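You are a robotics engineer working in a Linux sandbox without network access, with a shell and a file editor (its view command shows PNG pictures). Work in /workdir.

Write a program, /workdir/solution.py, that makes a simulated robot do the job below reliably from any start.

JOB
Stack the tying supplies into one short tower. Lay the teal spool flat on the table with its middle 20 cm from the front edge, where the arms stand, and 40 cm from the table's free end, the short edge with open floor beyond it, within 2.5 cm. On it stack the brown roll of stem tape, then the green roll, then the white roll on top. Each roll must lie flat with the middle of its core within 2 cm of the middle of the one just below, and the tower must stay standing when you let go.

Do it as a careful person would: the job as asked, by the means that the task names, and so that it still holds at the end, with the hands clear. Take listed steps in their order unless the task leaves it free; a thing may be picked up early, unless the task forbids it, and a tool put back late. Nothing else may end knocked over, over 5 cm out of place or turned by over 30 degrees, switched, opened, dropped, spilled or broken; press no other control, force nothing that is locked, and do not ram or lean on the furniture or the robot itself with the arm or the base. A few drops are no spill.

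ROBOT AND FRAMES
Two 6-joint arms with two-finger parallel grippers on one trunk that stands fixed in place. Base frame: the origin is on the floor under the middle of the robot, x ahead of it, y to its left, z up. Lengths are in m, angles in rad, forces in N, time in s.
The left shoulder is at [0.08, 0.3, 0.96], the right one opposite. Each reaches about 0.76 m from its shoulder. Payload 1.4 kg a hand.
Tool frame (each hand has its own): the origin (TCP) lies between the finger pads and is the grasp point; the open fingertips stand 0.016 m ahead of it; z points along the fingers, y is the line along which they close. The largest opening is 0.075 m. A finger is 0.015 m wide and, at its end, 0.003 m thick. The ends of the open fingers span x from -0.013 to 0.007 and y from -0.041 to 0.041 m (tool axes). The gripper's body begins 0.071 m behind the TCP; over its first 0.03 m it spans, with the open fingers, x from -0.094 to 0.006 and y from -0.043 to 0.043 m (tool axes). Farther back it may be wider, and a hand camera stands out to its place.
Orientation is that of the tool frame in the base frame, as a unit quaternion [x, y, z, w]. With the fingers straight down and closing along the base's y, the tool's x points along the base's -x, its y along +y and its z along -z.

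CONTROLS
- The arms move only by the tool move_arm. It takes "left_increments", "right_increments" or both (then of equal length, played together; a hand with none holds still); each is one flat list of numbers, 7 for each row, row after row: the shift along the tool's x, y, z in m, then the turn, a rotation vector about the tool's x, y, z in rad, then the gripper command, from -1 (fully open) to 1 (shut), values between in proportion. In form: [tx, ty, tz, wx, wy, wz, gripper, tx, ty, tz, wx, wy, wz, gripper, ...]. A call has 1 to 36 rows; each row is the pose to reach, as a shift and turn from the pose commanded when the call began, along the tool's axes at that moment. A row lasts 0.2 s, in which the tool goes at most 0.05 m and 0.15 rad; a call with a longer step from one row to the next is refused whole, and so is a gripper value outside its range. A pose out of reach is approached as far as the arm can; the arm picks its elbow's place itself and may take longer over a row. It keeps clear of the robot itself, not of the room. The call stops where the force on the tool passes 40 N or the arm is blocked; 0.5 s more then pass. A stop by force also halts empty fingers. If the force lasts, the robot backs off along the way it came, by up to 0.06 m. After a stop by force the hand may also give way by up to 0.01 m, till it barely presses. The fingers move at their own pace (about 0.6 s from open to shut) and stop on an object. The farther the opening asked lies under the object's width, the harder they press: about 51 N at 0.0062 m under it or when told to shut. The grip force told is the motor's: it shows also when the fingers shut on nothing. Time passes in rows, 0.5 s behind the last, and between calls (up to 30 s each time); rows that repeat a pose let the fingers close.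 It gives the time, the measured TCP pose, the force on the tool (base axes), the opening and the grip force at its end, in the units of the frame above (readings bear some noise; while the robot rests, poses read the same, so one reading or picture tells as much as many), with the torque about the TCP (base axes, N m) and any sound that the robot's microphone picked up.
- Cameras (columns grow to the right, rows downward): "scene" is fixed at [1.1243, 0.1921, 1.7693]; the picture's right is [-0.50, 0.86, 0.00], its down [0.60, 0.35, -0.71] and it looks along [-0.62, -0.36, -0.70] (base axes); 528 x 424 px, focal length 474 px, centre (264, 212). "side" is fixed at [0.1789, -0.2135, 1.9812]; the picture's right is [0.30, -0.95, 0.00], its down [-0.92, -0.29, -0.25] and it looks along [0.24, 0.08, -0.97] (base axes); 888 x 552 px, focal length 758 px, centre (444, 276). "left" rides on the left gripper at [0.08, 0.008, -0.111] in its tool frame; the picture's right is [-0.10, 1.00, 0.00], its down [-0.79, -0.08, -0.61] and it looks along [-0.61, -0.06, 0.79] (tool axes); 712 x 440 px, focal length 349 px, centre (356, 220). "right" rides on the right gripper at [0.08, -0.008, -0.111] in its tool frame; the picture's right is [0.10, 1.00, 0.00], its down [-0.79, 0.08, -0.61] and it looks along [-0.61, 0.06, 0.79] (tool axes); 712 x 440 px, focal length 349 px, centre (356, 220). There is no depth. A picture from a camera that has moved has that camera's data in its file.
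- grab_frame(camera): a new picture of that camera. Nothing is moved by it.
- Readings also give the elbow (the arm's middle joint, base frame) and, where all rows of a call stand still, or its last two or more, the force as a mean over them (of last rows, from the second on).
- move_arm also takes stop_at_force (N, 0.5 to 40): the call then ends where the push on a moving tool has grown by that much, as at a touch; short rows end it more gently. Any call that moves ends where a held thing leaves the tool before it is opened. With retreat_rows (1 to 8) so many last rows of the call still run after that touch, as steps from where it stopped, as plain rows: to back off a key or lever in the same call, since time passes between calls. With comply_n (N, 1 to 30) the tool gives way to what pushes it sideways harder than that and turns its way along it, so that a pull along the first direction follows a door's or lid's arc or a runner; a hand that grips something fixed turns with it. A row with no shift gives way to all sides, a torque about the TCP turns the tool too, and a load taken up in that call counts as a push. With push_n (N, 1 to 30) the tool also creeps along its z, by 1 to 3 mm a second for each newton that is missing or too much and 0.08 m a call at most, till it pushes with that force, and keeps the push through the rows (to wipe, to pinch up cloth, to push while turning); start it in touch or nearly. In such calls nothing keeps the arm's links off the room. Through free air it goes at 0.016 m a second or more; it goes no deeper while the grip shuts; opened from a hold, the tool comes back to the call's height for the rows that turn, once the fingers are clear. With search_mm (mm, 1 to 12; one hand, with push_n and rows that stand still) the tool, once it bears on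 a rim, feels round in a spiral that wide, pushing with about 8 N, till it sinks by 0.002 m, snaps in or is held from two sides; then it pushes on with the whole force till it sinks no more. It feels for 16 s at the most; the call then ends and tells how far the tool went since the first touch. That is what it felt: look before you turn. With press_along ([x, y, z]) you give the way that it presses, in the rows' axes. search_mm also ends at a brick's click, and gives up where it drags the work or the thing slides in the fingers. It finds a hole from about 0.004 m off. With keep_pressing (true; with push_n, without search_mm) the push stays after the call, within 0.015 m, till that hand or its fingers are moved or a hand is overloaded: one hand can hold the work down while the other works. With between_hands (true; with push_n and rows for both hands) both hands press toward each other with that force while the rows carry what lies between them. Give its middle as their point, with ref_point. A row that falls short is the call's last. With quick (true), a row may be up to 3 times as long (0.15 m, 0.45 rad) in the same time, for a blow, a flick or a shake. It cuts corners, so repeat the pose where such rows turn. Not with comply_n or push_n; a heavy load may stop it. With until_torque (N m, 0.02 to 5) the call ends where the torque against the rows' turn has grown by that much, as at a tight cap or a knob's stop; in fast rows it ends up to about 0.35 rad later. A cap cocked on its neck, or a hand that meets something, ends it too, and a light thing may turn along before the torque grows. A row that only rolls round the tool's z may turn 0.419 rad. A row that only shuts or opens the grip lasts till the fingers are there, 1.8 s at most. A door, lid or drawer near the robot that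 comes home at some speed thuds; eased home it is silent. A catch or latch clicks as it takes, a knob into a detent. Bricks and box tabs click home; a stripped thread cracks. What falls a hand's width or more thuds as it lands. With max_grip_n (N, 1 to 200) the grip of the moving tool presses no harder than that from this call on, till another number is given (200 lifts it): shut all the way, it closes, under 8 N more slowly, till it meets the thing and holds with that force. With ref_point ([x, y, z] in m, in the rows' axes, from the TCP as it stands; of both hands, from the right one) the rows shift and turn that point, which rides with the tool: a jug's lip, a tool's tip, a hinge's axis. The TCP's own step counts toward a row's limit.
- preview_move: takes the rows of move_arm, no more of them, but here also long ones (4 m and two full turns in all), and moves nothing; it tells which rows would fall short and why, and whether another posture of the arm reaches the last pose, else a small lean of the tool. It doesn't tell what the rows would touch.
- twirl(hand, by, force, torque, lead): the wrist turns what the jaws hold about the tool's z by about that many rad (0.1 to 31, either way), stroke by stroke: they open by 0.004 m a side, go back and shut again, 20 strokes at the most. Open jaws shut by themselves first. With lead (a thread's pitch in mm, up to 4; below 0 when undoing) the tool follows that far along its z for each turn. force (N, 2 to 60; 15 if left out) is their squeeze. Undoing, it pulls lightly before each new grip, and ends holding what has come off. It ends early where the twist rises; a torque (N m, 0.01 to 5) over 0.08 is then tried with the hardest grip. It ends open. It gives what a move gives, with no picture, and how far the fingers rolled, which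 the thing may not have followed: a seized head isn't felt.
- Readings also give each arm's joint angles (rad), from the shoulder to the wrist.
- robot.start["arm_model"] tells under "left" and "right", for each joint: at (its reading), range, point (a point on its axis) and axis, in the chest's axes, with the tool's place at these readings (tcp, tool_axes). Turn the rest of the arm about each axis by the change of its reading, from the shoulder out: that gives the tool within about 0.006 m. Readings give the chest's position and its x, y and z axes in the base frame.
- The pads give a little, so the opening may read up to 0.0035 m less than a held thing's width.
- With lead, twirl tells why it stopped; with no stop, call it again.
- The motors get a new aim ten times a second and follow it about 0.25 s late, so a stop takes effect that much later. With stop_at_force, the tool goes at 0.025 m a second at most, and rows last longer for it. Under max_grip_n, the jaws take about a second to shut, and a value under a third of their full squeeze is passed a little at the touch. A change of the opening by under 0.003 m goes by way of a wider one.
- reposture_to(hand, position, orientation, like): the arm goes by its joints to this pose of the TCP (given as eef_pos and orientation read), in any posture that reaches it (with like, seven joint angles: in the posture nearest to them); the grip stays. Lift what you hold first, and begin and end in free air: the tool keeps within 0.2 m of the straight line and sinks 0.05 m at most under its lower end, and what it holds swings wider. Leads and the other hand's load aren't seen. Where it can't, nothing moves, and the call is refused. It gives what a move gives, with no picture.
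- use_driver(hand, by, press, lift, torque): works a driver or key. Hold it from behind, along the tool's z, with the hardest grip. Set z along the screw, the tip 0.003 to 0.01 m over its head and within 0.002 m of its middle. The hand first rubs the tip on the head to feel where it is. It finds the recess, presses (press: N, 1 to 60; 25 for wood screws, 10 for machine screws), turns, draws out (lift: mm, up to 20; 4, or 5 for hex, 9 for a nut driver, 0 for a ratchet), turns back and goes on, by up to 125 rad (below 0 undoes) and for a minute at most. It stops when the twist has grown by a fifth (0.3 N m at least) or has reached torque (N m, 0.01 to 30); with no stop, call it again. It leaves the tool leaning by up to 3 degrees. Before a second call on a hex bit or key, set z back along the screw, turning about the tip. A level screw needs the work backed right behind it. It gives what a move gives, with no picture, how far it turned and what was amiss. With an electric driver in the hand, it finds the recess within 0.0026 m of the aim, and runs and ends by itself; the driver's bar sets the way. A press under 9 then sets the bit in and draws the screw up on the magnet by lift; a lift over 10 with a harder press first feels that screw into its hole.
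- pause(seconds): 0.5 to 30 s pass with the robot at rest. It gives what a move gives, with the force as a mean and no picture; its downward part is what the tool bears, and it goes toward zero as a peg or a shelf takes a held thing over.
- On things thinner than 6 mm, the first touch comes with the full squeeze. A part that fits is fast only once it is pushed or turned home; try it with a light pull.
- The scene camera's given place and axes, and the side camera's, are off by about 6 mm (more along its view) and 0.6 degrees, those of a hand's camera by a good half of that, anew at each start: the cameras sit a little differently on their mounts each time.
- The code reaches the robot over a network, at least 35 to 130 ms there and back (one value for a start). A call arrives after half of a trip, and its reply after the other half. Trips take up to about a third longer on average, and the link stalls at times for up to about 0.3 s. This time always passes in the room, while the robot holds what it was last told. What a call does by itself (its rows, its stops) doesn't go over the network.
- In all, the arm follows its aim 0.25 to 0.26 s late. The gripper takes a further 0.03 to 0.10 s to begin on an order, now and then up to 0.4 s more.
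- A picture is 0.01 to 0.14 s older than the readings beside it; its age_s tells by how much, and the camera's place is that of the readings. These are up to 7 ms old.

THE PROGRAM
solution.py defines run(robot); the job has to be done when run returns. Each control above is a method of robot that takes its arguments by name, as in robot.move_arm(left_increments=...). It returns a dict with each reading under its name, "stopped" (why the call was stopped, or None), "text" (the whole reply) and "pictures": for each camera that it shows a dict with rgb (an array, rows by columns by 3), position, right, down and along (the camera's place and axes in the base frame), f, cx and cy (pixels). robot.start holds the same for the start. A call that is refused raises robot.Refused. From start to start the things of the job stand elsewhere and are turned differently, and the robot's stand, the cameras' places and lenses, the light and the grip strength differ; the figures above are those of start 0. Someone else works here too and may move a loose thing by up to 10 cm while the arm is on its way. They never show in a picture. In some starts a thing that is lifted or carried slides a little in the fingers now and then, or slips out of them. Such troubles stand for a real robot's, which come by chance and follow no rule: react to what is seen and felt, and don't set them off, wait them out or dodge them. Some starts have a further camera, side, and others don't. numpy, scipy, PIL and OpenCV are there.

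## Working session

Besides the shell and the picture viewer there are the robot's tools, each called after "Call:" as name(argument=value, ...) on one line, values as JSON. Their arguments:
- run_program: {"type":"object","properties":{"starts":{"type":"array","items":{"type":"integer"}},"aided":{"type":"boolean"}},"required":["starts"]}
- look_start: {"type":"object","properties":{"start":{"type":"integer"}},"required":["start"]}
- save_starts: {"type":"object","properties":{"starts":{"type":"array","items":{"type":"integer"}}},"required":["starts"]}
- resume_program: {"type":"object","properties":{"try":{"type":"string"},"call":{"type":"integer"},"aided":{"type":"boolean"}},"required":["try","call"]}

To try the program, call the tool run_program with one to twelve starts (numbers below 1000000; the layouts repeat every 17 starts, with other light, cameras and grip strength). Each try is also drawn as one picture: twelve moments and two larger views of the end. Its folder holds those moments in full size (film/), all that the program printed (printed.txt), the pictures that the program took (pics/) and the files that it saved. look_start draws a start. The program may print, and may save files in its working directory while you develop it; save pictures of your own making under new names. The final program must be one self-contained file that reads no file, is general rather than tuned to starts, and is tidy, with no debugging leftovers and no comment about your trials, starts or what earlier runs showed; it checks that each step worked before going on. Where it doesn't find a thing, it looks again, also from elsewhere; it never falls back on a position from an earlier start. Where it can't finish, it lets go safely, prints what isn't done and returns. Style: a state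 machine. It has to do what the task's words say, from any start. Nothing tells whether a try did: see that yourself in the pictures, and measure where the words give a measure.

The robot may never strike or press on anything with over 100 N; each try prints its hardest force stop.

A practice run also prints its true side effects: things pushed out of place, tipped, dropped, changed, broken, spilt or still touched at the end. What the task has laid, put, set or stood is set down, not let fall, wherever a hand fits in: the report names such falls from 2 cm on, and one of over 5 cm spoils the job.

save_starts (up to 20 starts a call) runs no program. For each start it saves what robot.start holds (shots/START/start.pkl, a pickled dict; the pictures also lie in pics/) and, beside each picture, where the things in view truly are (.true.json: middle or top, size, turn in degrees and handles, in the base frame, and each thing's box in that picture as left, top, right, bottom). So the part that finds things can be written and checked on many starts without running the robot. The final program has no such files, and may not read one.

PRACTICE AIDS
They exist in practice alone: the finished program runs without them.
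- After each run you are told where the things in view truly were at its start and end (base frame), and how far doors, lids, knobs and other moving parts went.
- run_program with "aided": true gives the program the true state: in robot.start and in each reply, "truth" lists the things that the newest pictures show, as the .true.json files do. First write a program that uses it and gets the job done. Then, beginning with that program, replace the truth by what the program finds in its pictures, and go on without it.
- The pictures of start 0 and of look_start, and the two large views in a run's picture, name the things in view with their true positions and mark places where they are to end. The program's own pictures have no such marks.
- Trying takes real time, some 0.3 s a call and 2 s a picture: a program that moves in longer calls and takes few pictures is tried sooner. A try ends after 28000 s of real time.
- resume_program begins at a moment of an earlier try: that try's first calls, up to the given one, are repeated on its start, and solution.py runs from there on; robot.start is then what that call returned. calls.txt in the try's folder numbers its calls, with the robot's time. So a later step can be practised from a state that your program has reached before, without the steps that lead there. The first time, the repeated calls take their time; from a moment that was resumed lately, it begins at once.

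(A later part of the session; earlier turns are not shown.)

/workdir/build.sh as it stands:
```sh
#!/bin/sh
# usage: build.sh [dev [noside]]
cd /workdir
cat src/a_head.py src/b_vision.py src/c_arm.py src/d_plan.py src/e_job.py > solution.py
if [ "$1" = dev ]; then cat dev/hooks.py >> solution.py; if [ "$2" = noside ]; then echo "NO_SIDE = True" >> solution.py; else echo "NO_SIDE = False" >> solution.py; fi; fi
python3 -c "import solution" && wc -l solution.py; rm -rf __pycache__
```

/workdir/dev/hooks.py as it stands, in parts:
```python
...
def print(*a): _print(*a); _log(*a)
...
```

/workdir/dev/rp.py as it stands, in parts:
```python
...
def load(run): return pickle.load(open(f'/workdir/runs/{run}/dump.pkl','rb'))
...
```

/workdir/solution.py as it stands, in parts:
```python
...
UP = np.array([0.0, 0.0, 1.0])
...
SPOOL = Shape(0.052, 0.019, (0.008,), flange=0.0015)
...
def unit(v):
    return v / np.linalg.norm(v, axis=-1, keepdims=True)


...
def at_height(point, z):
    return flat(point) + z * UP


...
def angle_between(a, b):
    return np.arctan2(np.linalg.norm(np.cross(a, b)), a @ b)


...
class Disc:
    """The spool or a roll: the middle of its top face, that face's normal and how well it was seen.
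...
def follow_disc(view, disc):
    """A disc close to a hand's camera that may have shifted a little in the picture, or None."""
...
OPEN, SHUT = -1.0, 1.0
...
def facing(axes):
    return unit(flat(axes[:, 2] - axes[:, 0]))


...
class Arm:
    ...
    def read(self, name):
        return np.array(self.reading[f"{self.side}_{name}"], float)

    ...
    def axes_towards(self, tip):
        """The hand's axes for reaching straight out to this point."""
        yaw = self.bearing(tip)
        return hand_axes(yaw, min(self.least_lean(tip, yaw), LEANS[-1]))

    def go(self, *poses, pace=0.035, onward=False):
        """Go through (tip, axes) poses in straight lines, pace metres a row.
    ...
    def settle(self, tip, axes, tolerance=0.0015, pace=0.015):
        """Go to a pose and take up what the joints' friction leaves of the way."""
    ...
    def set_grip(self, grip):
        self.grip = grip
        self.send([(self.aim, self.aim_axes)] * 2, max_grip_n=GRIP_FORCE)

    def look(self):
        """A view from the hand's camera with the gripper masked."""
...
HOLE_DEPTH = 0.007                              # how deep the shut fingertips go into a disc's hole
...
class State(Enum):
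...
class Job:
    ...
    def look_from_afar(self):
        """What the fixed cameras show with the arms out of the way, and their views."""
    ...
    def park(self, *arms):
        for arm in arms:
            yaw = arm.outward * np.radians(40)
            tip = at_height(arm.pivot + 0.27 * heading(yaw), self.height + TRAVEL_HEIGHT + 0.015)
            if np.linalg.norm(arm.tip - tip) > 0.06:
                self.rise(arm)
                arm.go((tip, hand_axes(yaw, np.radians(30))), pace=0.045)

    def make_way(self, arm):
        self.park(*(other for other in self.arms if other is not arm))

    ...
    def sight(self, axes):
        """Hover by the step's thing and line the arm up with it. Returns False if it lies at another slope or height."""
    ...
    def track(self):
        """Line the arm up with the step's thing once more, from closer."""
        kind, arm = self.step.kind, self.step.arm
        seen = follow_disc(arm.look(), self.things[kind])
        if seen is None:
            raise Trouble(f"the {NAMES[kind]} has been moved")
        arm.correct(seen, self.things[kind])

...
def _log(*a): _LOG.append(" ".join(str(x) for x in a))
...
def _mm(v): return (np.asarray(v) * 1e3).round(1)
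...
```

```bash
cd /workdir && cut -c1-230 runs/007_start103/log.txt | head -90
```

```text
== survey None t 0.0
      l 7 t 2.1 tip [0.2832 0.2981 0.9972] lag [-0.9  0.3 -2.8] F [-2.  -0.8 -3.3] op 0.0751
      l 8 t 4.3 tip [0.2656 0.4747 1.0157] lag [-1.1  1.2  0.7] F [0.5 0.8 1.4] op 0.0751
      r 7 t 6.3 tip [ 0.2853 -0.3004  0.9962] lag [-0.8  0.1 -3.8] F [-0.1 -0.4 -2.1] op 0.0752
      r 8 t 8.5 tip [ 0.2663 -0.4742  1.0154] lag [-0.3 -0.6  0.4] F [ 3.  -2.5  3.3] op 0.0752
   way 0 [ 0.0905 -0.2026 -0.0019  1.    ]
   way 1 [0.0896    nan 0.0077    nan]
      l 9 t 15.9 tip [0.2764 0.2209 1.0797] lag [-0.1  1.  -0.3] F [-2.4  1.5 -5. ] op 0.0751
    * 0 find_near_disc pic 2 spool d [ 5.3  9.8 -0.9] slope 2.0 q 0.98
   way 2 [ 0.0908 -0.2012  0.0272  1.    ]
      l 9 t 20.3 tip [0.2665 0.4714 1.0165] lag [-0.1 -2.1  1.5] F [2.3 1.5 4.2] op 0.0751
   things {'spool': ([0.4641, 0.1505, 0.919], 0.0), 'brown': ([0.4085, -0.0463, 0.9127], 0.0), 'green': ([0.5225, 0.0414, 0.9127], 0.0), 'white': ([0.514, -0.1576, 0.9127], 0.0)} spot [ 0.5544 -0.0515  0.9   ]
== decide None t 20.3
   route spool [[0.465, 0.149], [0.515, 0.154], [0.575, 0.138], [0.625, 0.083], [0.63, 0.033], [0.604, -0.032]] [ 0.5544 -0.0515  0.9   ]
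== slide ('spool', 'left') t 20.3
      l 9 t 27.9 tip [0.3858 0.1807 0.9983] lag [-3.3  2.5 -1.7] F [-2.3  0.8  0.4] op 0.0751
      l 3 t 29.1 tip [0.4223 0.1676 0.9648] lag [-4.3  3.2 -1.2] F [-4.4  1.  -2.4] op 0.0751
    * 1 find_near_disc pic 5 spool d [ 6.3  6.7 -0.4] slope 1.8 q 0.94
      l 2 t 34.0 tip [0.4184 0.1575 0.9669] lag [-1.3  1.1  0.8] F [-0.8  0.5 -1.2] op 0.0
      l 4 t 35.5 tip [0.4572 0.152  0.9305] lag [-5.   0.7 -0.5] F [-6.1  0.6 -2.5] op 0.0
      l 1 t 36.3 tip [0.4635 0.1507 0.9315] lag [-3.6  0.1  0. ] F [-5.2  1.4 -1.7] op 0.0
    * 2 follow_disc pic 6  d [-0.1 -1.5 -0.7] slope 0.1 q 0.94
      l 1 t 37.4 tip [0.4621 0.1518 0.9245] lag [-0.1  0.6  1.5] F [ 1.  -0.8  1.6] op 0.0
      l 1 t 38.2 tip [0.4629 0.1509 0.9244] lag [0.5 0.2 2.9] F [1.7 0.1 2. ] op 0.0
      l 1 t 39.0 tip [0.4609 0.1515 0.921 ] lag [-0.9  0.5  0.9] F [ 2.1 -0.8  1.3] op 0.0
      l 1 t 39.8 tip [0.4612 0.1525 0.921 ] lag [-1.9  1.7 -1.1] F [-5.8  2.  -3.6] op 0.0
      l 1 t 40.6 tip [0.4627 0.1507 0.9237] lag [-1.4  1.2 -0.3] F [-6.6  1.8 -3.2] op 0.0
    * 3 follow_disc pic 7  d [-0.6 -1.7  0.1] slope 0.0 q 0.92
      l 3 t 42.2 tip [0.4644 0.1514 0.9187] lag [0.8 1.3 6.3] F [0.4 0.5 1.6] op 0.0
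      l 2 t 43.2 tip [0.4634 0.151  0.9132] lag [1.9 1.1 7.5] F [2.3 0.  2.8] op 0.0
    * 4 follow_disc pic 8  d [ 0.4 -0.9  0. ] slope 0.0 q 0.98
      l 36 t 51.4 tip [0.6278 0.0352 0.9082] lag [-0.1  3.1  3.7] F [-5.6  2.9  0. ] op 0.0
      l 17 t 55.4 tip [ 0.5621 -0.0541  0.9037] lag [ 9.4 -1.4 -0.9] F [ 4.7 -2.6  0.6] op 0.0
    * 5 follow_disc pic 9  None
Setback in SLIDE: the spool didn't follow the fingertips
== recover ('spool', 'left') t 55.4
      l 6 t 57.5 tip [ 0.5173 -0.0216  0.9953] lag [ 2.4 -0.8 -4.7] F [10.2 -6.   3.5] op 0.0
      l 2 t 59.8 tip [ 0.5178 -0.0212  0.9948] lag [ 2.9 -0.4 -5.2] F [-0.4  0.  -0.2] op 0.075
      r 2 t 60.8 tip [ 0.2583 -0.4822  1.0144] lag [-1.4 -0.1 -0.6] F [ 1.  -0.5  0.9] op 0.0752
== survey ('spool', 'left') t 60.8
      l 13 t 64.0 tip [0.2654 0.4729 1.0133] lag [-1.2 -0.7 -1.7] F [-0.6 -1.9 -3.3] op 0.075
   things {'spool': ([0.6096, 0.1045, 0.919], 0.0), 'brown': ([0.4084, -0.0463, 0.9127], 0.0), 'green': ([0.523, 0.0414, 0.9127], 0.0), 'white': ([0.514, -0.1576, 0.9127], 0.0)} spot [ 0.5544 -0.0515  0.9   ]
== decide ('spool', 'left') t 64.0
   route spool [[0.61, 0.103], [0.63, 0.068], [0.63, 0.043], [0.63, 0.018], [0.609, -0.027], [0.579, -0.052]] [ 0.5544 -0.0515  0.9   ]
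== slide ('spool', 'left') t 64.0
      l 10 t 70.0 tip [0.5325 0.1322 1.003 ] lag [-1.7  0.8  3. ] F [-10.8   3.3  -5.7] op 0.075
      l 3 t 71.2 tip [0.5678 0.12   0.968 ] lag [-4.   2.1  2. ] F [-10.9   4.3  -3.3] op 0.075
    * 6 find_near_disc pic 12 spool d [0.5 3.2 0.9] slope 0.1 q 0.94
      l 2 t 76.4 tip [0.5702 0.1153 0.9662] lag [-1.3  0.7  0.9] F [-1.4  1.  -0.3] op 0.0
      l 4 t 77.8 tip [0.6072 0.1048 0.9355] lag [-0.5 -0.4  4.5] F [-10.    3.2  -2.7] op 0.0
      l 1 t 78.7 tip [0.6082 0.1049 0.9325] lag [-0.2 -0.8  6. ] F [ 5.8 -2.4  2.3] op 0.0
      l 1 t 79.5 tip [0.6076 0.1052 0.9307] lag [-0.5 -0.8  5.7] F [ 1.7 -1.3  1.9] op 0.0
    * 7 follow_disc pic 13  d [0.1 0.7 0.2] slope 0.1 q 0.93
      l 1 t 80.6 tip [0.6057 0.1052 0.9207] lag [-1.9 -0.  -2.3] F [ 5.8 -1.8  1.3] op 0.0
      l 1 t 81.4 tip [0.6082 0.1046 0.9295] lag [-1.3 -0.7  4.3] F [-6.3  2.2 -2.3] op 0.0
      l 1 t 82.2 tip [0.6075 0.1047 0.9186] lag [-1.5 -1.3 -0.2] F [ 2.7 -2.1  0.9] op 0.0
      l 1 t 83.0 tip [0.6078 0.1051 0.9217] lag [-1.3 -1.5 -1.5] F [-12.3   4.   -4.7] op 0.0
    * 8 follow_disc pic 14  d [-0.1  0.1 -0.1] slope 0.0 q 0.94
      l 2 t 84.4 tip [0.6087 0.1056 0.9133] lag [-0.2 -1.2 -0.2] F [ 6.8 -2.   3.1] op 0.0
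      l 1 t 85.2 tip [0.6087 0.1055 0.9131] lag [ 0.9 -1.   0.9] F [ 7.  -2.9  3.1] op 0.0
    * 9 follow_disc pic 15  d [ 0.2 -0.7  0.3] slope 0.1 q 0.95
      l 29 t 92.1 tip [ 0.5549 -0.049   0.9126] lag [1.4 1.4 1.5] F [ 7.3 -4.5  1.1] op 0.0
    * 10 follow_disc pic 16  None
Setback in SLIDE: the spool didn't follow the fingertips
== recover ('spool', 'left') t 92.1
      l 5 t 94.0 tip [ 0.5149 -0.0203  0.9962] lag [ 2.8 -1.5 -3.8] F [ 6.3 -4.2  1.3] op 0.0
      l 2 t 96.0 tip [ 0.515  -0.0203  0.9957] lag [ 2.9 -1.5 -4.3] F [-2.   1.6 -2.3] op 0.075
      r 2 t 97.0 tip [ 0.2583 -0.4821  1.0142] lag [-1.3  0.  -0.8] F [ 0.  -0.1  0. ] op 0.0752
== survey ('spool', 'left') t 97.0
      l 13 t 100.2 tip [0.2655 0.4737 1.0138] lag [-1.1  0.1 -1.2] F [-2.8 -3.1 -5.2] op 0.075
   things {'spool': ([0.618, 0.0939, 0.919], 0.0), 'brown': ([0.4084, -0.0463, 0.9127], 0.0), 'green': ([0.5228, 0.0413, 0.9127], 0.0), 'white': ([0.514, -0.1576, 0.9127], 0.0)} spot [ 0.5544 -0.0515  0.9   ]
== decide ('spool', 'left') t 100.2
   route spool [[0.62, 0.093], [0.63, 0.063], [0.63, 0.043], [0.63, 0.023], [0.619, -0.007], [0.599, -0.037], [0.569, -0.057]] [ 0.5544 -0.0515  0.9   ]
== slide ('spool', 'left') t 100.2
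      l 10 t 106.1 tip [0.543  0.1239 1.0026] lag [0.1 2.2 2.6] F [-10.8   4.5  -5.2] op 0.075
      l 3 t 107.3 tip [0.5775 0.1108 0.9687] lag [-3.   3.   2.7] F [-1.2  1.   0.9] op 0.075
    * 11 find_near_disc pic 19 spool d [-0.5 -1.2 -0.3] slope 0.1 q 0.94
      l 2 t 112.5 tip [0.5806 0.1103 0.9678] lag [-0.2  1.2  1.6] F [ 3.6 -0.7  2.2] op 0.0
      l 4 t 113.9 tip [0.6161 0.0963 0.9364] lag [0.  1.7 5.4] F [-12.8   4.4  -3.7] op 0.0
      l 1 t 114.7 tip [0.6164 0.094  0.9333] lag [0.2 1.2 7.6] F [ 6.  -1.4  3.3] op 0.0
      l 1 t 115.5 tip [0.6148 0.0948 0.9247] lag [-1.2  1.5  1.2] F [ 4.6 -1.2  1.7] op 0.0
      l 1 t 116.3 tip [0.6176 0.0938 0.9355] lag [0.3 0.7 5.7] F [-6.9  2.8 -2.4] op 0.0
      l 1 t 117.1 tip [0.6149 0.0943 0.9228] lag [-1.   0.5 -2.6] F [13.4 -2.6  3.8] op 0.0
    * 12 follow_disc pic 20  d [-0.7 -0.7  0.9] slope 0.1 q 0.95
      l 1 t 118.3 tip [0.6148 0.0954 0.9167] lag [-1.4  0.7 -6.3] F [ 7.3 -2.5  2.4] op 0.0
      l 1 t 119.2 tip [0.6161 0.0949 0.927 ] lag [-1.   1.  -2.3] F [-3.6  1.4 -1.8] op 0.0
      l 1 t 120.0 tip [0.6164 0.0948 0.9248] lag [-0.6  1.3 -0.4] F [0.7 0.2 0.7] op 0.0
      l 1 t 120.8 tip [0.6162 0.0946 0.9208] lag [-0.4  1.2 -2.6] F [14.6 -3.9  3.3] op 0.0
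      l 1 t 121.6 tip [0.6155 0.0951 0.9196] lag [-0.8  1.7 -6. ] F [-11.    4.2  -4.4] op 0.0
    * 13 follow_disc pic 21  d [ 0.2  0.1 -0.5] slope 0.1 q 0.94
```

```bash
cd /workdir && ls runs/007_start103 runs/007_start103/film; cat runs/007_start103/calls.txt | head -40 | cut -c1-200
```

```text
runs/007_start103:
calls.txt
dump.pkl
film
film.png
log.txt
pics
printed.txt
solution.py

runs/007_start103/film:
00_0s.png
01_20s.png
02_41s.png
03_64s.png
04_76s.png
05_102s.png
06_130s.png
07_158s.png
08_188s.png
09_213s.png
10_263s.png
11_283s.png
1 2.1 s move_arm
2 4.3 s move_arm
3 6.3 s move_arm
4 8.5 s move_arm
5 8.6 s grab_frame
6 11.2 s grab_frame
7 15.9 s move_arm
8 16.0 s grab_frame
9 20.3 s move_arm
10 20.4 s grab_frame
11 23.8 s grab_frame
12 27.9 s move_arm
13 29.1 s move_arm
14 29.1 s grab_frame
15 34.0 s move_arm
16 35.5 s move_arm
17 36.3 s move_arm
18 36.4 s grab_frame
19 37.4 s move_arm
20 38.2 s move_arm
21 39.0 s move_arm
22 39.8 s move_arm
23 40.6 s move_arm
24 40.7 s grab_frame
25 42.2 s move_arm
26 43.2 s move_arm
27 43.3 s grab_frame
28 51.4 s move_arm
29 55.4 s move_arm
30 55.5 s grab_frame
31 57.5 s move_arm
32 59.8 s move_arm
33 60.8 s move_arm
34 64.0 s move_arm
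35 64.1 s grab_frame
36 66.1 s grab_frame
37 70.0 s move_arm
38 71.2 s move_arm
39 71.3 s grab_frame
40 76.4 s move_arm
```

```bash
cd /workdir && cat dev/lay.py | head -20; python3 dev/lay.py 2>/dev/null | cut -c1-200; grep -n "slide\|follow_disc\|Setback\|route" runs/007_start108/log.txt | head -40 | cut -c1-200
```

```text
import sys; sys.path.insert(0,'/workdir/dev')
from data import *
for i in range(17):
    T=label(json.load(open(f'/workdir/shots/{i}/pics/000_scene.true.json'))['things']); tb=T['table']['top']
    print(i,'goal',round(tb[0]-0.07,2),round(tb[1]+0.05,2),{k:T[k]['centre'][:2] for k in KINDS if k in T})
0 goal 0.56 -0.05 {'spool': [0.467, 0.115], 'brown': [0.417, -0.154], 'green': [0.408, -0.019], 'white': [0.513, -0.162]}
1 goal 0.56 -0.05 {'spool': [0.47, 0.157], 'brown': [0.414, -0.04], 'green': [0.528, 0.048], 'white': [0.52, -0.153]}
2 goal 0.56 0.05 {'spool': [0.55, 0.134], 'brown': [0.422, -0.068], 'green': [0.43, 0.034], 'white': [0.618, -0.075]}
3 goal 0.56 0.0 {'spool': [0.47, 0.207], 'brown': [0.437, -0.01], 'green': [0.458, 0.085], 'white': [0.52, -0.103]}
4 goal 0.56 0.05 {'spool': [0.449, 0.249], 'brown': [0.428, 0.01], 'green': [0.417, 0.118], 'white': [0.52, -0.047]}
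5 goal 0.56 -0.05 {'spool': [0.462, 0.096], 'brown': [0.396, -0.12], 'green': [0.451, -0.017], 'white': [0.529, -0.153]}
6 goal 0.66 0.05 {'spool': [0.506, 0.213], 'brown': [0.501, -0.008], 'green': [0.545, 0.088], 'white': [0.589, -0.09]}
7 goal 0.56 -0.05 {'spool': [0.47, 0.16], 'brown': [0.451, -0.055], 'green': [0.452, 0.048], 'white': [0.52, -0.15]}
8 goal 0.56 0.0 {'spool': [0.489, 0.134], 'brown': [0.463, -0.136], 'green': [0.429, -0.01], 'white': [0.553, -0.123]}
9 goal 0.56 -0.05 {'spool': [0.432, 0.09], 'brown': [0.408, -0.144], 'green': [0.421, -0.045], 'white': [0.495, -0.152]}
10 goal 0.56 0.05 {'spool': [0.47, 0.148], 'brown': [0.429, -0.085], 'green': [0.523, -0.048], 'white': [0.52, -0.162]}
11 goal 0.51 0.0 {'spool': [0.376, 0.158], 'brown': [0.37, -0.064], 'green': [0.406, 0.05], 'white': [0.47, -0.103]}
12 goal 0.56 0.05 {'spool': [0.47, 0.159], 'brown': [0.425, -0.08], 'green': [0.446, 0.035], 'white': [0.547, -0.094]}
13 goal 0.56 0.05 {'spool': [0.452, 0.221], 'brown': [0.438, -0.009], 'green': [0.432, 0.11], 'white': [0.479, -0.09]}
14 goal 0.51 0.0 {'spool': [0.42, 0.21], 'brown': [0.39, -0.03], 'green': [0.398, 0.064], 'white': [0.47, -0.1]}
15 goal 0.56 -0.05 {'spool': [0.484, 0.131], 'brown': [0.431, -0.114], 'green': [0.427, -0.01], 'white': [0.52, -0.156]}
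16 goal 0.56 -0.05 {'spool': [0.477, 0.162], 'brown': [0.403, -0.126], 'green': [0.435, 0.04], 'white': [0.52, -0.156]}
10:   route spool [[0.504, 0.216], [0.529, 0.216], [0.569, 0.201], [0.614, 0.176], [0.639, 0.141], [0.654, 0.101], [0.654, 0.076]] [0.6585 0.0563 0.9   ]
11:== slide ('spool', 'left') t 8.4
21:    * 1 follow_disc pic 3  d [1.1 3.6 0.7] slope 0.2 q 0.93
23:    * 2 follow_disc pic 4  d [ 0.3  1.3 -0.6] slope 0.1 q 0.92
26:    * 3 follow_disc pic 5  d [-0.2 -0.3  0.2] slope 0.1 q 0.93
28:    * 4 follow_disc pic 6  None
29:Setback in SLIDE: the spool didn't follow the fingertips
38:   route spool [[0.659, 0.091], [0.659, 0.086], [0.659, 0.081], [0.659, 0.076], [0.659, 0.071], [0.659, 0.066], [0.659, 0.061], [0.659, 0.056]] [0.6585 0.0563 0.9   ]
39:== slide ('spool', 'left') t 45.0
46:    * 6 follow_disc pic 10  d [1.  2.6 1.3] slope 0.1 q 0.94
49:    * 7 follow_disc pic 11  d [ 0.8  2.6 -0.5] slope 0.1 q 0.96
55:    * 8 follow_disc pic 12  d [ 0.9 -0.9  0.5] slope 0.2 q 0.94
57:    * 9 follow_disc pic 13  d [ 2.   6.2 -1. ] slope 0.1 q 0.96
59:    * 10 follow_disc pic 14  d [ 1.2  6.5 -1.1] slope 0.2 q 0.95
74:    * 12 follow_disc pic 18  d [1.5 1.  0.5] slope 0.3 q 0.79
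77:    * 13 follow_disc pic 19  d [0.6 4.5 0.6] slope 0.2 q 0.80
83:    * 14 follow_disc pic 20  d [-0.1  1.8  0.9] slope 0.2 q 0.79
89:    * 15 follow_disc pic 21  d [ 1.2 -0.2 -5.9] slope 0.9 q 0.85
92:    * 16 follow_disc pic 22  d [-0.7  0.2 -0.1] slope 0.5 q 0.80
117:    * 21 follow_disc pic 27  d [0.3 1.9 0.9] slope 0.5 q 0.84
123:    * 22 follow_disc pic 28  d [0.5 2.8 0.1] slope 0.0 q 0.79
129:    * 23 follow_disc pic 29  d [0.4 2.1 0.8] slope 0.1 q 0.84
135:    * 24 follow_disc pic 30  d [-1.3 -0.9 -0.3] slope 0.3 q 0.75
138:    * 25 follow_disc pic 31  d [-0.8  0.8  0.3] slope 0.4 q 0.83
156:   route green [[0.669, 0.051], [0.669, 0.036], [0.658, 0.011], [0.643, -0.014], [0.623, -0.024], [0.593, -0.009], [0.568, 0.001]] [0.5485 0.0114 0.9   ]
157:== slide ('green', 'left') t 151.8
164:    * 31 follow_disc pic 36  d [ 0.2 -0.   0.6] slope 0.7 q 0.79
170:    * 32 follow_disc pic 37  d [-0.6 -0.2  0.2] slope 0.1 q 0.79
173:    * 33 follow_disc pic 38  d [0.  0.6 0.4] slope 0.4 q 0.78
175:    * 34 follow_disc pic 39  d [10.2 -2.1 -1.1] slope 0.8 q 0.85
177:    * 35 follow_disc pic 40  d [12.4 -4.4 -2.5] slope 1.2 q 0.77
197:    * 39 follow_disc pic 45  d [1.5 0.8 0.2] slope 0.3 q 0.80
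203:    * 40 follow_disc pic 46  d [-0.4  3.8  1. ] slope 0.3 q 0.74
207:    * 41 follow_disc pic 47  d [0.6 1.5 0.3] slope 0.0 q 0.74
213:    * 42 follow_disc pic 48  d [-1.9  1.3  0.8] slope 0.2 q 0.87
216:    * 43 follow_disc pic 49  d [ 0.6  0.  -0.5] slope 0.1 q 0.89
241:    * 49 follow_disc pic 54  d [2.2 1.8 0.4] slope 0.1 q 0.73
247:    * 50 follow_disc pic 55  d [1.9 4.7 0.8] slope 0.3 q 0.81
253:    * 51 follow_disc pic 56  d [-1.  -0.2 -0. ] slope 0.2 q 0.85
258:    * 52 follow_disc pic 57  d [ 0.9  2.4 -1.4] slope 0.2 q 0.83
```

```bash
cd /workdir && cat > dev/x3.py <<'EOF'

def _truth(arm):
    for t in arm.reading.get("truth", []):
        if t["name"] == "trim spool": return np.array(t["centre"])
def slide(self):
    kind, arm = self.step.kind, self.step.arm
    axes = arm.axes_towards(self.things[kind].top + 0.01 * UP)
    self.sight(axes)
    disc = self.things[kind]
    arm.set_grip(SHUT)
    hole = disc.top - 0.002 * facing(axes)
    for height in (0.012, 0.004):
        arm.settle(hole + height * UP, axes)
        self.track()
    PRE = 0.012
    arm.go((hole - (HOLE_DEPTH + PRE) * UP, axes), pace=0.005)
    self.track()
    seat = (disc.shape.height - HOLE_DEPTH) * UP
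    route = ndimage.uniform_filter1d(self.step.route, 3, axis=0, mode="nearest")[1:-1]
    end = self.step.route[-1]
    for point in (*route[3::4], end):
        arm.go((point + seat - PRE * UP, arm.axes_towards(point + seat)), pace=0.012)
        d = follow_disc(arm.look(), Disc(SPOOL, at_height(arm.tip, 0.919), UP))
        _log("   lean %.0f" % np.degrees(angle_between(arm.axes[:, 2], -UP)), "tip-hole", d and _mm(arm.tip - d.top), "top", d and d.top)
    arm.go((end + seat, arm.axes_towards(end + seat)), pace=0.005)
    d = follow_disc(arm.look(), Disc(SPOOL, at_height(arm.tip, 0.919), UP))
    _log("   tip-hole", d and _mm(arm.tip - d.top), "top", d and d.top, "end", end)
    arm.go((arm.tip + 0.03 * UP - 0.005 * facing(arm.axes), arm.axes), pace=0.01)
    arm.set_grip(OPEN)
    self.park(arm)
    _log(self.look_from_afar()[0].get("spool").top)
    return State.DONE
Job.slide = slide
EOF
./build.sh dev && cat dev/x3.py >> solution.py
```

```text
1375 solution.py
```

Call:
run_program(starts=[1,6], aided=true)

```text
start 1: the program ran to its end; ended at 83 s after 70 calls; force stops 0; side effects: none; picture: runs/008_start1/film.png
truly, at the start (base frame, m): trim spool middle [0.47, 0.157, 0.91], turned -90.0 degrees; bouquet table top [0.63, -0.1, 0.9], turned -90.0 degrees; stem tape middle [0.414, -0.04, 0.906], turned -144.0 degrees; stem tape middle [0.528, 0.048, 0.906], turned 95.0 degrees; stem tape middle [0.52, -0.153, 0.906], turned -90.0 degrees; aspidistra leaf middle [0.487, -0.358, 0.909], turned -85.0 degrees; leaf shine spray middle [0.69, -0.243, 1.012], turned 110.0 degrees; leaf shine spray trigger middle [0.7, -0.272, 1.08], turned to -0.0 degrees (shut 0.0, open 20.0)
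truly, at the end (base frame, m): trim spool middle [0.576, -0.04, 0.91], turned -108.0 degrees; bouquet table top [0.63, -0.1, 0.9], turned -90.0 degrees; stem tape middle [0.414, -0.04, 0.906], turned -144.0 degrees; stem tape middle [0.528, 0.048, 0.906], turned 95.0 degrees; stem tape middle [0.52, -0.153, 0.906], turned -90.0 degrees; aspidistra leaf middle [0.487, -0.358, 0.909], turned -85.0 degrees
truly, parts that move: leaf shine spray trigger turns from 0 (shut) to 20 (open) degrees: -0 at the start, -0 to -0 on the way, -0 at the end
Setback in SLIDE: the spool has been moved
Not done: the spool isn't on its spot; the brown roll isn't stacked; the green roll isn't stacked; the white roll isn't stacked.

start 6: the program ran to its end; ended at 50 s after 43 calls; force stops 0; side effects: none; picture: runs/008_start6/film.png
truly, at the start (base frame, m): trim spool middle [0.506, 0.213, 0.91], turned -4.0 degrees; bouquet table top [0.73, 0.0, 0.9], turned -90.0 degrees; stem tape middle [0.501, -0.008, 0.906], turned -158.0 degrees; stem tape middle [0.545, 0.088, 0.906], turned 82.0 degrees; stem tape middle [0.589, -0.09, 0.906], turned -90.0 degrees; aspidistra leaf middle [0.556, -0.295, 0.909], turned -85.0 degrees; leaf shine spray middle [0.759, -0.18, 1.012], turned 110.0 degrees; leaf shine spray trigger middle [0.769, -0.209, 1.08], turned to -0.0 degrees (shut 0.0, open 20.0)
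truly, at the end (base frame, m): trim spool middle [0.668, 0.06, 0.91], turned -16.0 degrees; bouquet table top [0.73, 0.0, 0.9], turned -90.0 degrees; stem tape middle [0.501, -0.008, 0.906], turned -158.0 degrees; stem tape middle [0.545, 0.088, 0.906], turned 82.0 degrees; stem tape middle [0.589, -0.09, 0.906], turned -90.0 degrees; aspidistra leaf middle [0.556, -0.295, 0.909], turned -85.0 degrees
truly, parts that move: leaf shine spray trigger turns from 0 (shut) to 20 (open) degrees: -0 at the start, -0 to -0 on the way, -0 at the end
Not done: the spool isn't on its spot; the brown roll isn't stacked; the green roll isn't stacked; the white roll isn't stacked.
```

```bash
cd /workdir && cut -c1-200 runs/008_start1/log.txt | sed -n '14,200p' | sed 's/op 0.0$//' ; cut -c1-200 runs/008_start6/log.txt | sed -n '11,200p' | grep -v follow_disc
```

```text
      l 2 t 23.0 tip [0.4217 0.1799 0.9662] lag [-0.5  0.1 -0.2] F [-0.9  1.  -0.9] op 0.0001
      l 4 t 24.4 tip [0.4594 0.164  0.9296] lag [-4.2  1.8 -1.4] F [-7.3  0.4 -2.6] op 0.0001
      l 1 t 25.2 tip [0.4669 0.1615 0.9325] lag [-0.9  1.   0.1] F [-3.3  1.   0. ] op 0.0001
      l 1 t 26.0 tip [0.4669 0.1619 0.9327] lag [2.3 0.6 1.8] F [ 4.1 -3.2  2.9] op 0.0001
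      l 1 t 26.8 tip [0.4616 0.1625 0.9258] lag [ 0.1  0.8 -3.4] F [ 4.5 -2.2  1.5] op 0.0001
      l 1 t 27.6 tip [0.461  0.1627 0.9265] lag [-2.3  1.1 -7.8] F [-1.  -0.1 -2.7] op 0.0001
    * 1 follow_disc pic 3  None
Setback in SLIDE: the spool has been moved
== recover ('spool', 'left') t 27.6
      l 4 t 29.2 tip [0.4206 0.1772 0.994 ] lag [ 1.3  0.2 -6. ] F [ 0.2 -0.4 -2.2] op 0.0001
      l 2 t 30.6 tip [0.4198 0.1775 0.9948] lag [ 0.5  0.5 -5.2] F [ 0.1 -0.2 -1.3] op 0.0745
      r 2 t 31.6 tip [ 0.2611 -0.47    1.0143] lag [-0.3 -1.3 -0.7] F [ 0.7 -1.3  1.3] op 0.0748
== survey ('spool', 'left') t 31.6
      l 9 t 34.0 tip [0.2654 0.4739 1.014 ] lag [-1.6  0.2 -1. ] F [-1.  -2.2 -3.5] op 0.0745
   things {'spool': ([0.5432, 0.1916, 0.919], 0.0), 'brown': ([0.4102, -0.0359, 0.9127], 0.0), 'green': ([0.5239, 0.053, 0.9127], 0.0), 'white': ([0.5165, -0.1474, 0.9127], 0.0)} spot [ 0.5537 -0.0388
== decide ('spool', 'left') t 34.0
   route spool [[0.543, 0.191], [0.578, 0.156], [0.613, 0.116], [0.633, 0.062], [0.628, 0.021], [0.594, -0.034]] [ 0.5537 -0.0388  0.9   ]
      l 8 t 38.7 tip [0.4615 0.2125 0.9997] lag [-3.6  3.4 -0.3] F [-5.   0.5 -2.2] op 0.0745
      l 3 t 39.9 tip [0.5001 0.2034 0.9646] lag [-4.1  3.1 -1.4] F [-7.6  1.5 -2.2] op 0.0745
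    * 2 find_near_disc pic 6 spool d [ 0.5 -0.  -0. ] slope 0.3 q 0.97
      l 2 t 44.8 tip [0.5024 0.2018 0.9664] lag [-1.5  1.4  0.2] F [-2.4 -0.2 -0.7] op 0.0001
      l 4 t 46.2 tip [0.5368 0.1933 0.9305] lag [-4.4  1.3 -0.5] F [-7.1  2.3 -0.9] op 0.0001
      l 1 t 47.0 tip [0.5444 0.1922 0.9327] lag [-1.   1.4  1.3] F [-5.2  1.3 -0.8] op 0.0001
      l 1 t 47.8 tip [0.544  0.192  0.9317] lag [1.9 1.4 1.9] F [ 6.2 -1.5  3.2] op 0.0001
      l 1 t 48.6 tip [0.5402 0.1918 0.9257] lag [ 0.8  1.1 -3.3] F [ 7.3 -1.   1.8] op 0.0001
      l 1 t 49.4 tip [0.5385 0.1922 0.9249] lag [-1.7  1.3 -9.4] F [-1.   0.4 -2.2] op 0.0001
    * 3 follow_disc pic 7  d [-0.6 -1.6  0.6] slope 0.1 q 0.94
      l 1 t 50.6 tip [0.5415 0.1934 0.9197] lag [ 0.3  1.4 -3.3] F [ 6.5 -0.4  1.9] op 0.0001
      l 1 t 51.4 tip [0.5407 0.192  0.9193] lag [-0.1  1.3 -7. ] F [-3.5  0.8 -1.1] op 0.0001
      l 1 t 52.2 tip [0.5399 0.1921 0.922 ] lag [-1.3  1.4 -8. ] F [-0.9  0.  -2.3] op 0.0001
      l 1 t 52.9 tip [0.5414 0.1917 0.9256] lag [-0.9  1.  -5.3] F [-3.2  0.2 -2.2] op 0.0001
      l 1 t 53.7 tip [0.5419 0.1927 0.9259] lag [-0.1  1.7 -2.4] F [ 7.6 -2.4  2.8] op 0.0001
    * 4 follow_disc pic 8  d [ 0.3  0.8 -0.4] slope 0.0 q 0.96
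      l 6 t 55.8 tip [0.5476 0.1903 0.9126] lag [ 6.4 -1.7 12.6] F [ 5.2 -1.6  5.9] op 0.0001
    * 5 follow_disc pic 9  d [ 5.5 -0.9 -0.7] slope 0.1 q 0.97
      l 3 t 57.3 tip [0.5645 0.1767 0.9135] lag [ 1.6  5.5 13.5] F [-8.1  3.2  0.1] op 0.0001
    * 6 follow_disc pic 10  d [ 1.   0.4 -0.1] slope 0.1 q 0.95
   lean 35 tip-hole [-1.  -0.4 -5.5] top [0.5655 0.1771 0.9189]
      l 3 t 58.8 tip [0.5869 0.1549 0.9137] lag [ 4.   3.5 13.7] F [-8.4  3.3 -0.4] op 0.0001
    * 7 follow_disc pic 11  d [0.8 0.4 0.1] slope 0.1 q 0.97
   lean 35 tip-hole [-0.8 -0.4 -5.4] top [0.5878 0.1553 0.9191]
      l 3 t 60.4 tip [0.6055 0.1379 0.9146] lag [ 2.5  6.5 14.6] F [-8.6  4.4  0. ] op 0.0001
    * 8 follow_disc pic 12  d [0.3 1.  0.4] slope 0.1 q 0.99
   lean 34 tip-hole [-0.3 -1.  -4.8] top [0.6059 0.1389 0.9194]
      l 4 t 62.0 tip [0.6245 0.1057 0.9146] lag [ 1.3  9.2 14.6] F [-9.2  4.4 -0.8] op 0.0001
    * 9 follow_disc pic 13  d [1.8 3.  0.5] slope 0.3 q 0.96
   lean 39 tip-hole [-1.8 -3.  -4.9] top [0.6262 0.1087 0.9195]
      l 3 t 63.6 tip [0.6397 0.0723 0.915 ] lag [ 6.4  5.8 15. ] F [ 9.4 -2.6  4.7] op 0.0001
    * 10 follow_disc pic 14  d [1.2 2.5 1.5] slope 0.5 q 0.99
   lean 44 tip-hole [-1.2 -2.5 -5.5] top [0.6409 0.0748 0.9205]
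      l 2 t 64.8 tip [0.6383 0.0519 0.9149] lag [ 5.   5.4 14.9] F [-11.1   6.1  -0.5] op 0.0001
    * 11 follow_disc pic 15  d [0.5 3.5 1.2] slope 0.5 q 0.98
   lean 45 tip-hole [-0.5 -3.5 -5.2] top [0.6388 0.0553 0.9202]
      l 3 t 66.4 tip [0.6334 0.0261 0.9152] lag [ 4.9  4.6 15.2] F [-7.8  4.3 -0.1] op 0.0001
    * 12 follow_disc pic 16  d [0.5 3.6 1.2] slope 0.6 q 0.96
   lean 47 tip-hole [-0.5 -3.6 -5. ] top [0.6339 0.0297 0.9202]
      l 4 t 68.2 tip [ 0.6167 -0.0138  0.9164] lag [ 8.1  3.2 16.4] F [1.7 0.7 1.1] op 0.0001
    * 13 follow_disc pic 17  d [1.  3.8 2.1] slope 0.7 q 0.94
   lean 47 tip-hole [-1.  -3.8 -4.7] top [ 0.6177 -0.01    0.9211]
      l 3 t 69.7 tip [ 0.6016 -0.0358  0.9165] lag [17.9  2.9 16.5] F [ 5.6 -1.9  2.7] op 0.0001
    * 14 follow_disc pic 18  d [1.  3.8 2.1] slope 0.8 q 0.94
   lean 47 tip-hole [-1.  -3.8 -4.7] top [ 0.6026 -0.032   0.9211]
      l 3 t 71.2 tip [ 0.5778 -0.0414  0.9167] lag [19.1  0.7 16.7] F [12.5 -5.7  4. ] op 0.0001
    * 15 follow_disc pic 19  d [2.2 3.3 2.4] slope 0.8 q 0.92
   lean 44 tip-hole [-2.2 -3.3 -4.6] top [ 0.58   -0.0381  0.9214]
      l 1 t 72.3 tip [ 0.5732 -0.0407  0.916 ] lag [19.6 -1.9 16. ] F [-6.3  4.7  0.2] op 0.0001
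    * 16 follow_disc pic 20  d [2.1 2.9 1.9] slope 0.8 q 0.98
   lean 43 tip-hole [-2.1 -2.9 -4.9] top [ 0.5754 -0.0377  0.9209]
      l 3 t 73.8 tip [ 0.5587 -0.0361  0.9191] lag [5.  2.7 7.1] F [-13.4   8.4  -2.5] op 0.0001
    * 17 follow_disc pic 21  d [5.7 0.8 1.8] slope 0.7 q 0.98
   tip-hole [-5.7 -0.8 -1.7] top [ 0.5644 -0.0353  0.9208] end [ 0.5537 -0.0388  0.9   ]
      l 4 t 75.5 tip [ 0.5556 -0.0328  0.9563] lag [1.  0.5 7.2] F [-9.8  7.3 -2.8] op 0.0001
      l 2 t 77.5 tip [ 0.5559 -0.032   0.957 ] lag [1.4 1.3 7.9] F [-3.9  2.6 -2. ] op 0.0751
      l 3 t 78.7 tip [ 0.5345 -0.0167  0.9918] lag [ 0.1  1.  -8.2] F [12.1 -8.6  4.9] op 0.0751
      l 13 t 81.9 tip [0.2671 0.4764 1.0153] lag [0.  2.8 0.3] F [-3.1 -2.3 -5.2] op 0.0751
[ 0.5715 -0.0343  0.919 ]
Not done: the spool isn't on its spot; the brown roll isn't stacked; the green roll isn't stacked; the white roll isn't stacked.
bias [(array([-11.1,   6.5,   1.1]), array([-3.9, -1.6, -0.7])), (array([-5.7,  4.8,  0. ]), False)]
      l 8 t 16.0 tip [0.4172 0.2345 0.997 ] lag [-6.1  1.6 -3. ] F [-4.   0.9 -1.1] op 0.0747
      l 3 t 17.2 tip [0.4577 0.227  0.9649] lag [-4.9  1.3 -1.1] F [-7.4  1.4 -2.7] op 0.0747
    * 0 find_near_disc pic 2 spool d [ 3.4 -9.8 -3.7] slope 2.9 q 0.91
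      l 2 t 21.8 tip [0.456  0.2335 0.9699] lag [-2.1  0.2  0.5] F [-2.6  0.4 -1.1] op 0.0002
      l 4 t 23.1 tip [0.4951 0.2207 0.9313] lag [-4.9  1.9  0.3] F [-4.9  0.8 -0.2] op 0.0002
      l 1 t 23.9 tip [0.5013 0.2191 0.9308] lag [-3.5  2.1  0.1] F [-8.8  1.2 -2.8] op 0.0002
      l 1 t 25.0 tip [0.4994 0.2177 0.9232] lag [-0.6 -1.1  0.2] F [ 3.2 -0.4  2.8] op 0.0002
      l 5 t 26.8 tip [0.5076 0.2154 0.914 ] lag [ 7.6 -3.4 14. ] F [2.  0.  6.6] op 0.0002
      l 3 t 28.3 tip [0.5227 0.216  0.9152] lag [ 2.9 -4.3 15.2] F [-8.9  2.1  1.7] op 0.0002
   lean 35 tip-hole [-0.3 -1.7 -3.8] top [0.523  0.2176 0.919 ]
      l 3 t 29.8 tip [0.5463 0.2122 0.9157] lag [ 1.5 -2.9 15.7] F [-8.5  1.3  0.7] op 0.0002
   lean 35 tip-hole [ 0.  -1.7 -3.7] top [0.5463 0.2139 0.9194]
      l 4 t 31.5 tip [0.5897 0.1977 0.9168] lag [ 5.   2.7 16.8] F [0.8 1.3 2.8] op 0.0002
   lean 35 tip-hole [ 0.1 -1.8 -3.3] top [0.5895 0.1994 0.9202]
      l 4 t 33.1 tip [0.6186 0.1802 0.9169] lag [ 4.   5.4 16.9] F [-9.5  3.2 -0.6] op 0.0002
   lean 35 tip-hole [ 0.5 -1.8 -3. ] top [0.6181 0.1821 0.9199]
      l 3 t 34.6 tip [0.6377 0.1542 0.9179] lag [ 3.2  4.5 17.9] F [0.4 0.3 3.4] op 0.0002
   lean 40 tip-hole [ 1.  -3.  -2.8] top [0.6367 0.1572 0.9207]
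      l 3 t 36.1 tip [0.6526 0.1259 0.9169] lag [ 4.9  9.5 16.9] F [-7.1  3.3  1.7] op 0.0002
   lean 44 tip-hole [-0.1 -3.1 -3.5] top [0.6527 0.129  0.9204]
      l 2 t 37.4 tip [0.6546 0.0997 0.9172] lag [ 5.4  5.  17.2] F [ 2.8 -0.3  2.5] op 0.0002
   lean 46 tip-hole [-1.8 -4.4 -3.4] top [0.6564 0.104  0.9206]
      l 2 t 38.6 tip [0.6541 0.0796 0.9175] lag [ 4.9  5.  17.5] F [-10.    4.5   0.9] op 0.0002
   lean 47 tip-hole [-1.9 -4.7 -3.2] top [0.656  0.0844 0.9207]
      l 2 t 39.8 tip [0.6576 0.0635 0.9174] lag [ 3.5  3.9 17.4] F [-2.2  1.6  3.7] op 0.0002
   lean 49 tip-hole [-1.8 -4.5 -3.2] top [0.6595 0.0681 0.9206]
      l 3 t 41.3 tip [0.6565 0.0632 0.9188] lag [2.3 3.6 6.8] F [-9.5  4.1 -2. ] op 0.0002
   tip-hole [-2.6 -4.8 -2.9] top [0.6591 0.068  0.9217] end [0.6541 0.0597 0.9   ]
      l 4 t 42.9 tip [0.6516 0.0648 0.9477] lag [-0.2 -0.3 -1.1] F [-6.   2.1 -3.1] op 0.0002
      l 2 t 44.3 tip [0.6515 0.0645 0.948 ] lag [-0.3 -0.6 -0.8] F [ 0.2 -0.3  0.5] op 0.0749
      l 4 t 45.6 tip [0.6229 0.0766 0.9912] lag [ 0.4  0.5 -8.8] F [-1.7  0.1 -1.2] op 0.0749
      l 12 t 48.7 tip [0.2677 0.4745 1.0112] lag [ 1.1  1.  -3.8] F [-1.7  0.7 -1.7] op 0.0749
[0.662  0.0657 0.919 ]
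Not done: the spool isn't on its spot; the brown roll isn't stacked; the green roll isn't stacked; the white roll isn't stacked.
bias [(array([-11.4,   4.6,   3.3]), array([-0.4,  4.6, -4.2])), (array([-4.8,  6.8,  0. ]), False)]
```

```bash
cd /workdir && cat dev/kin.py | head -40; python3 - <<'EOF'
import pickle,numpy as np
np.set_printoptions(precision=4,suppress=True,linewidth=200)
s=pickle.load(open('shots/0/start.pkl','rb'))
for k,v in s['arm_model']['left'].items(): print(k,np.array(v).tolist())
print([k for k in s])
EOF
```

```text
import numpy as np, pickle
from scipy.spatial.transform import Rotation as Rot
class Chain:
    def __init__(s, m, chest):
        keep=[i for i,a in enumerate(m['axis']) if np.linalg.norm(a)>0.5]
        s.keep=keep
        s.at=np.array(m['at'])[keep]; s.rng=np.array(m['range'])[keep]
        s.pt=np.array(m['point'])[keep]+chest; ax=np.array(m['axis'])[keep]; s.ax=ax/np.linalg.norm(ax,axis=1)[:,None]
        s.tcp=np.array(m['tcp'])+chest; s.R=Rot.from_matrix(np.array(m['tool_axes']).T).as_matrix()
    def fk(s,q):
        R=np.eye(3); t=np.zeros(3); P=[];A=[]
        for i in range(6):
            P.append(R@s.pt[i]+t); A.append(R@s.ax[i])
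            Ri=Rot.from_rotvec(s.ax[i]*(q[i]-s.at[i])).as_matrix()
            t=t+R@(s.pt[i]-Ri@s.pt[i]); R=R@Ri
        return R@s.tcp+t, R@s.R, np.array(P), np.array(A)
    def ik(s,p,R,q=None):
        q=s.at.copy() if q is None else q.copy()
        lo=s.rng[:,0].copy(); lo[2]=0.26
        for it in range(80):
            p0,R0,P,A=s.fk(q)
            e=np.r_[p-p0,0.3*Rot.from_matrix(R@R0.T).as_rotvec()]
            if np.linalg.norm(e)<1e-4: break
            J=np.vstack([np.cross(A,p0-P).T,0.3*A.T])
            dq=J.T@np.linalg.solve(J@J.T+1e-4*np.eye(6),e)
            dq*=min(1,0.4/np.abs(dq).max())
            q=np.clip(q+dq,lo,s.rng[:,1])
        return q,np.linalg.norm(e)
def ori(yaw,tilt):
    return Rot.from_euler('z',yaw).as_matrix()@Rot.from_euler('y',-tilt).as_matrix()@np.diag([-1.,1,-1])
if __name__=='__main__':
    s=pickle.load(open('shots/0/start.pkl','rb'))
    c=Chain(s['arm_model']['left'],np.array(s['chest position']))
    print(ori(0,0.5).round(2))
    for z in (0.912,0.96,1.0):
      print('z',z)
      for tilt in (0,15,25,30,35,40,45,50,55,60):
        out=[]
        for yaw in (0,20,40,60,90):
            R=ori(np.radians(yaw),np.radians(tilt)); q=None; ok=[]
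at [0.00175, 0.13456, 0.0, 2.05757, 0.94754, 1.56469, -0.00367]
range [[-2.58309, 3.01942], [-1.53589, 2.05949], [0.0, 0.0], [0.03491, 3.05433], [-1.53589, 1.53589], [0.03491, 3.10669], [-2.05949, 2.05949]]
point [[0.06, 0.3, -0.0409], [0.08, 0.2999, 0.0], [0.08, 0.2999, 0.0], [0.1154, 0.2999, 0.2616], [0.3495, 0.2995, 0.1678], [0.3892, 0.2994, 0.0939], [0.3498, 0.2993, 0.0585]]
axis [[0.0, 0.0, -1.0], [0.0017, 1.0, 0.0], [0.0, 0.0, 0.0], [0.0017, 1.0, 0.0], [0.0017, 1.0, 0.0], [1.0, -0.0017, 0.0019], [-0.0019, 0.0061, 1.0]]
slides [False, False, False, False, False, False, False]
tcp [0.306, 0.2987, -0.0726]
tool_axes [[-1.0, 0.0054, -0.002], [0.0054, 1.0, -0.0061], [0.0019, -0.0061, -1.0]]
['stopped', 'text', 'time_s', 'left_eef_pos', 'left_orientation', 'left_contact_force', 'left_moment', 'left_opening', 'left_gripper_force', 'left_joint angles', 'left_elbow', 'right_eef_pos', 'right_orientation', 'right_contact_force', 'right_moment', 'right_opening', 'right_gripper_force', 'right_joint angles', 'right_elbow', 'chest position', 'chest axes', 'pictures', 'arm_model']
```

```bash
cd /workdir && cat > dev/x4.py <<'EOF'

def run(robot):
    rng = np.random.default_rng(1); M = []
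    job = Job(robot)
    for arm in job.arms:
        job.make_way(arm)
        for p in ((0.42, 0.12), (0.56, 0.0), (0.62, 0.05)):
            base = np.array([p[0], p[1] * arm.outward, 0.99]); axes = arm.axes_towards(base - 0.07 * UP)
            arm.go((base, axes))
            t = base
            for i in range(25):
                size = rng.choice([0.002, 0.005, 0.015])
                t = base + 0.8 * (t - base) + size * unit(rng.normal(size=3))
                q0 = arm.read("joint angles")
                arm.go((t, axes), pace=0.01)
                M.append((arm.side, q0, arm.read("joint angles"), arm.aim, arm.aim_axes, arm.read("eef_pos"), arm.read_axes, arm.read("contact_force")))
    _pickle.dump((robot.start["arm_model"], robot.start["chest position"], M), open("moves.pkl", "wb"))
EOF
./build.sh dev && cat dev/x4.py >> solution.py
```

```text
1375 solution.py
```

Call:
run_program(starts=[2,4], aided=true)

```text
start 2: the program ran to its end; ended at 143 s after 160 calls; force stops 0; side effects: none; picture: runs/009_start2/film.png
truly, at the start (base frame, m): trim spool middle [0.55, 0.134, 0.91], turned 100.0 degrees; bouquet table top [0.63, 0.0, 0.9], turned -90.0 degrees; stem tape middle [0.422, -0.068, 0.906], turned -24.0 degrees; stem tape middle [0.43, 0.034, 0.906], turned -145.0 degrees; stem tape middle [0.618, -0.075, 0.906], turned -109.0 degrees; aspidistra leaf middle [0.487, -0.344, 0.909], turned -85.0 degrees; leaf shine spray middle [0.69, -0.229, 1.012], turned 110.0 degrees; leaf shine spray trigger middle [0.7, -0.258, 1.08], turned to -0.0 degrees (shut 0.0, open 20.0)
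truly, at the end (base frame, m): trim spool middle [0.55, 0.134, 0.91], turned 100.0 degrees; bouquet table top [0.63, 0.0, 0.9], turned -90.0 degrees; stem tape middle [0.422, -0.068, 0.906], turned -24.0 degrees; stem tape middle [0.43, 0.034, 0.906], turned -145.0 degrees; stem tape middle [0.618, -0.075, 0.906], turned -109.0 degrees; leaf shine spray middle [0.69, -0.229, 1.012], turned 110.0 degrees; leaf shine spray trigger middle [0.7, -0.258, 1.08], turned to -0.0 degrees (shut 0.0, open 20.0); new ribbon spool middle [0.81, -0.139, 0.92], turned -90.0 degrees; tape dispenser middle [0.85, 0.1, 0.936], turned -75.0 degrees; aspidistra leaf middle [0.487, -0.344, 0.909], turned -85.0 degrees
truly, parts that move: leaf shine spray trigger turns from 0 (shut) to 20 (open) degrees: -0 at the start, -0 to -0 on the way, -0 at the end

start 4: the program crashed; ended at 141 s after 144 calls; force stops 1, the hardest at 40 N; side effects: none; picture: runs/009_start4/film.png
truly, at the start (base frame, m): trim spool middle [0.449, 0.249, 0.91], turned 89.0 degrees; bouquet table top [0.63, 0.0, 0.9], turned -90.0 degrees; stem tape middle [0.428, 0.01, 0.906], turned 115.0 degrees; stem tape middle [0.417, 0.118, 0.906], turned 47.0 degrees; stem tape middle [0.52, -0.047, 0.906], turned -90.0 degrees; aspidistra leaf middle [0.487, -0.252, 0.909], turned -85.0 degrees; leaf shine spray middle [0.69, -0.137, 1.012], turned 110.0 degrees
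truly, at the end (base frame, m): trim spool middle [0.449, 0.249, 0.91], turned 89.0 degrees; bouquet table top [0.63, 0.0, 0.9], turned -90.0 degrees; stem tape middle [0.428, 0.01, 0.906], turned 115.0 degrees; stem tape middle [0.417, 0.118, 0.906], turned 47.0 degrees; stem tape middle [0.52, -0.047, 0.907], turned -90.0 degrees; leaf shine spray middle [0.69, -0.137, 1.012], turned 110.0 degrees; leaf shine spray trigger middle [0.7, -0.166, 1.08], turned to -0.0 degrees (shut 0.0, open 20.0); aspidistra leaf middle [0.487, -0.252, 0.909], turned -85.0 degrees; new ribbon spool middle [0.81, -0.047, 0.92], turned -90.0 degrees; tape dispenser middle [0.85, 0.1, 0.936], turned -75.0 degrees
truly, parts that move: leaf shine spray trigger turns from 0 (shut) to 20 (open) degrees: -0 at the start, -0 to -0 on the way, -0 at the end
Traceback (most recent call last):
  File "solution.py", line 1390, in run
    arm.go((t, axes), pace=0.01)
    ~~~~~~^^^^^^^^^^^^^^^^^^^^^^
  File "solution.py", line 585, in go
    if not self.send(path[first:first + 36]):
           ~~~~~~~~~^^^^^^^^^^^^^^^^^^^^^^^^
  File "solution.py", line 1344, in _send2
    try: return _send(self, path, **o)
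                ~~~~~^^^^^^^^^^^^^^^^^
  File "solution.py", line 599, in send
    raise Trouble(f"the {self.side} arm was stopped: {self.reading['stopped']}")
<run_path>.Trouble: the right arm was stopped: stopped in row 2 (right hand): the force on the tool passed its limit at 40 N (the readings are from after the stop); the commanded pose is now the measured one
```

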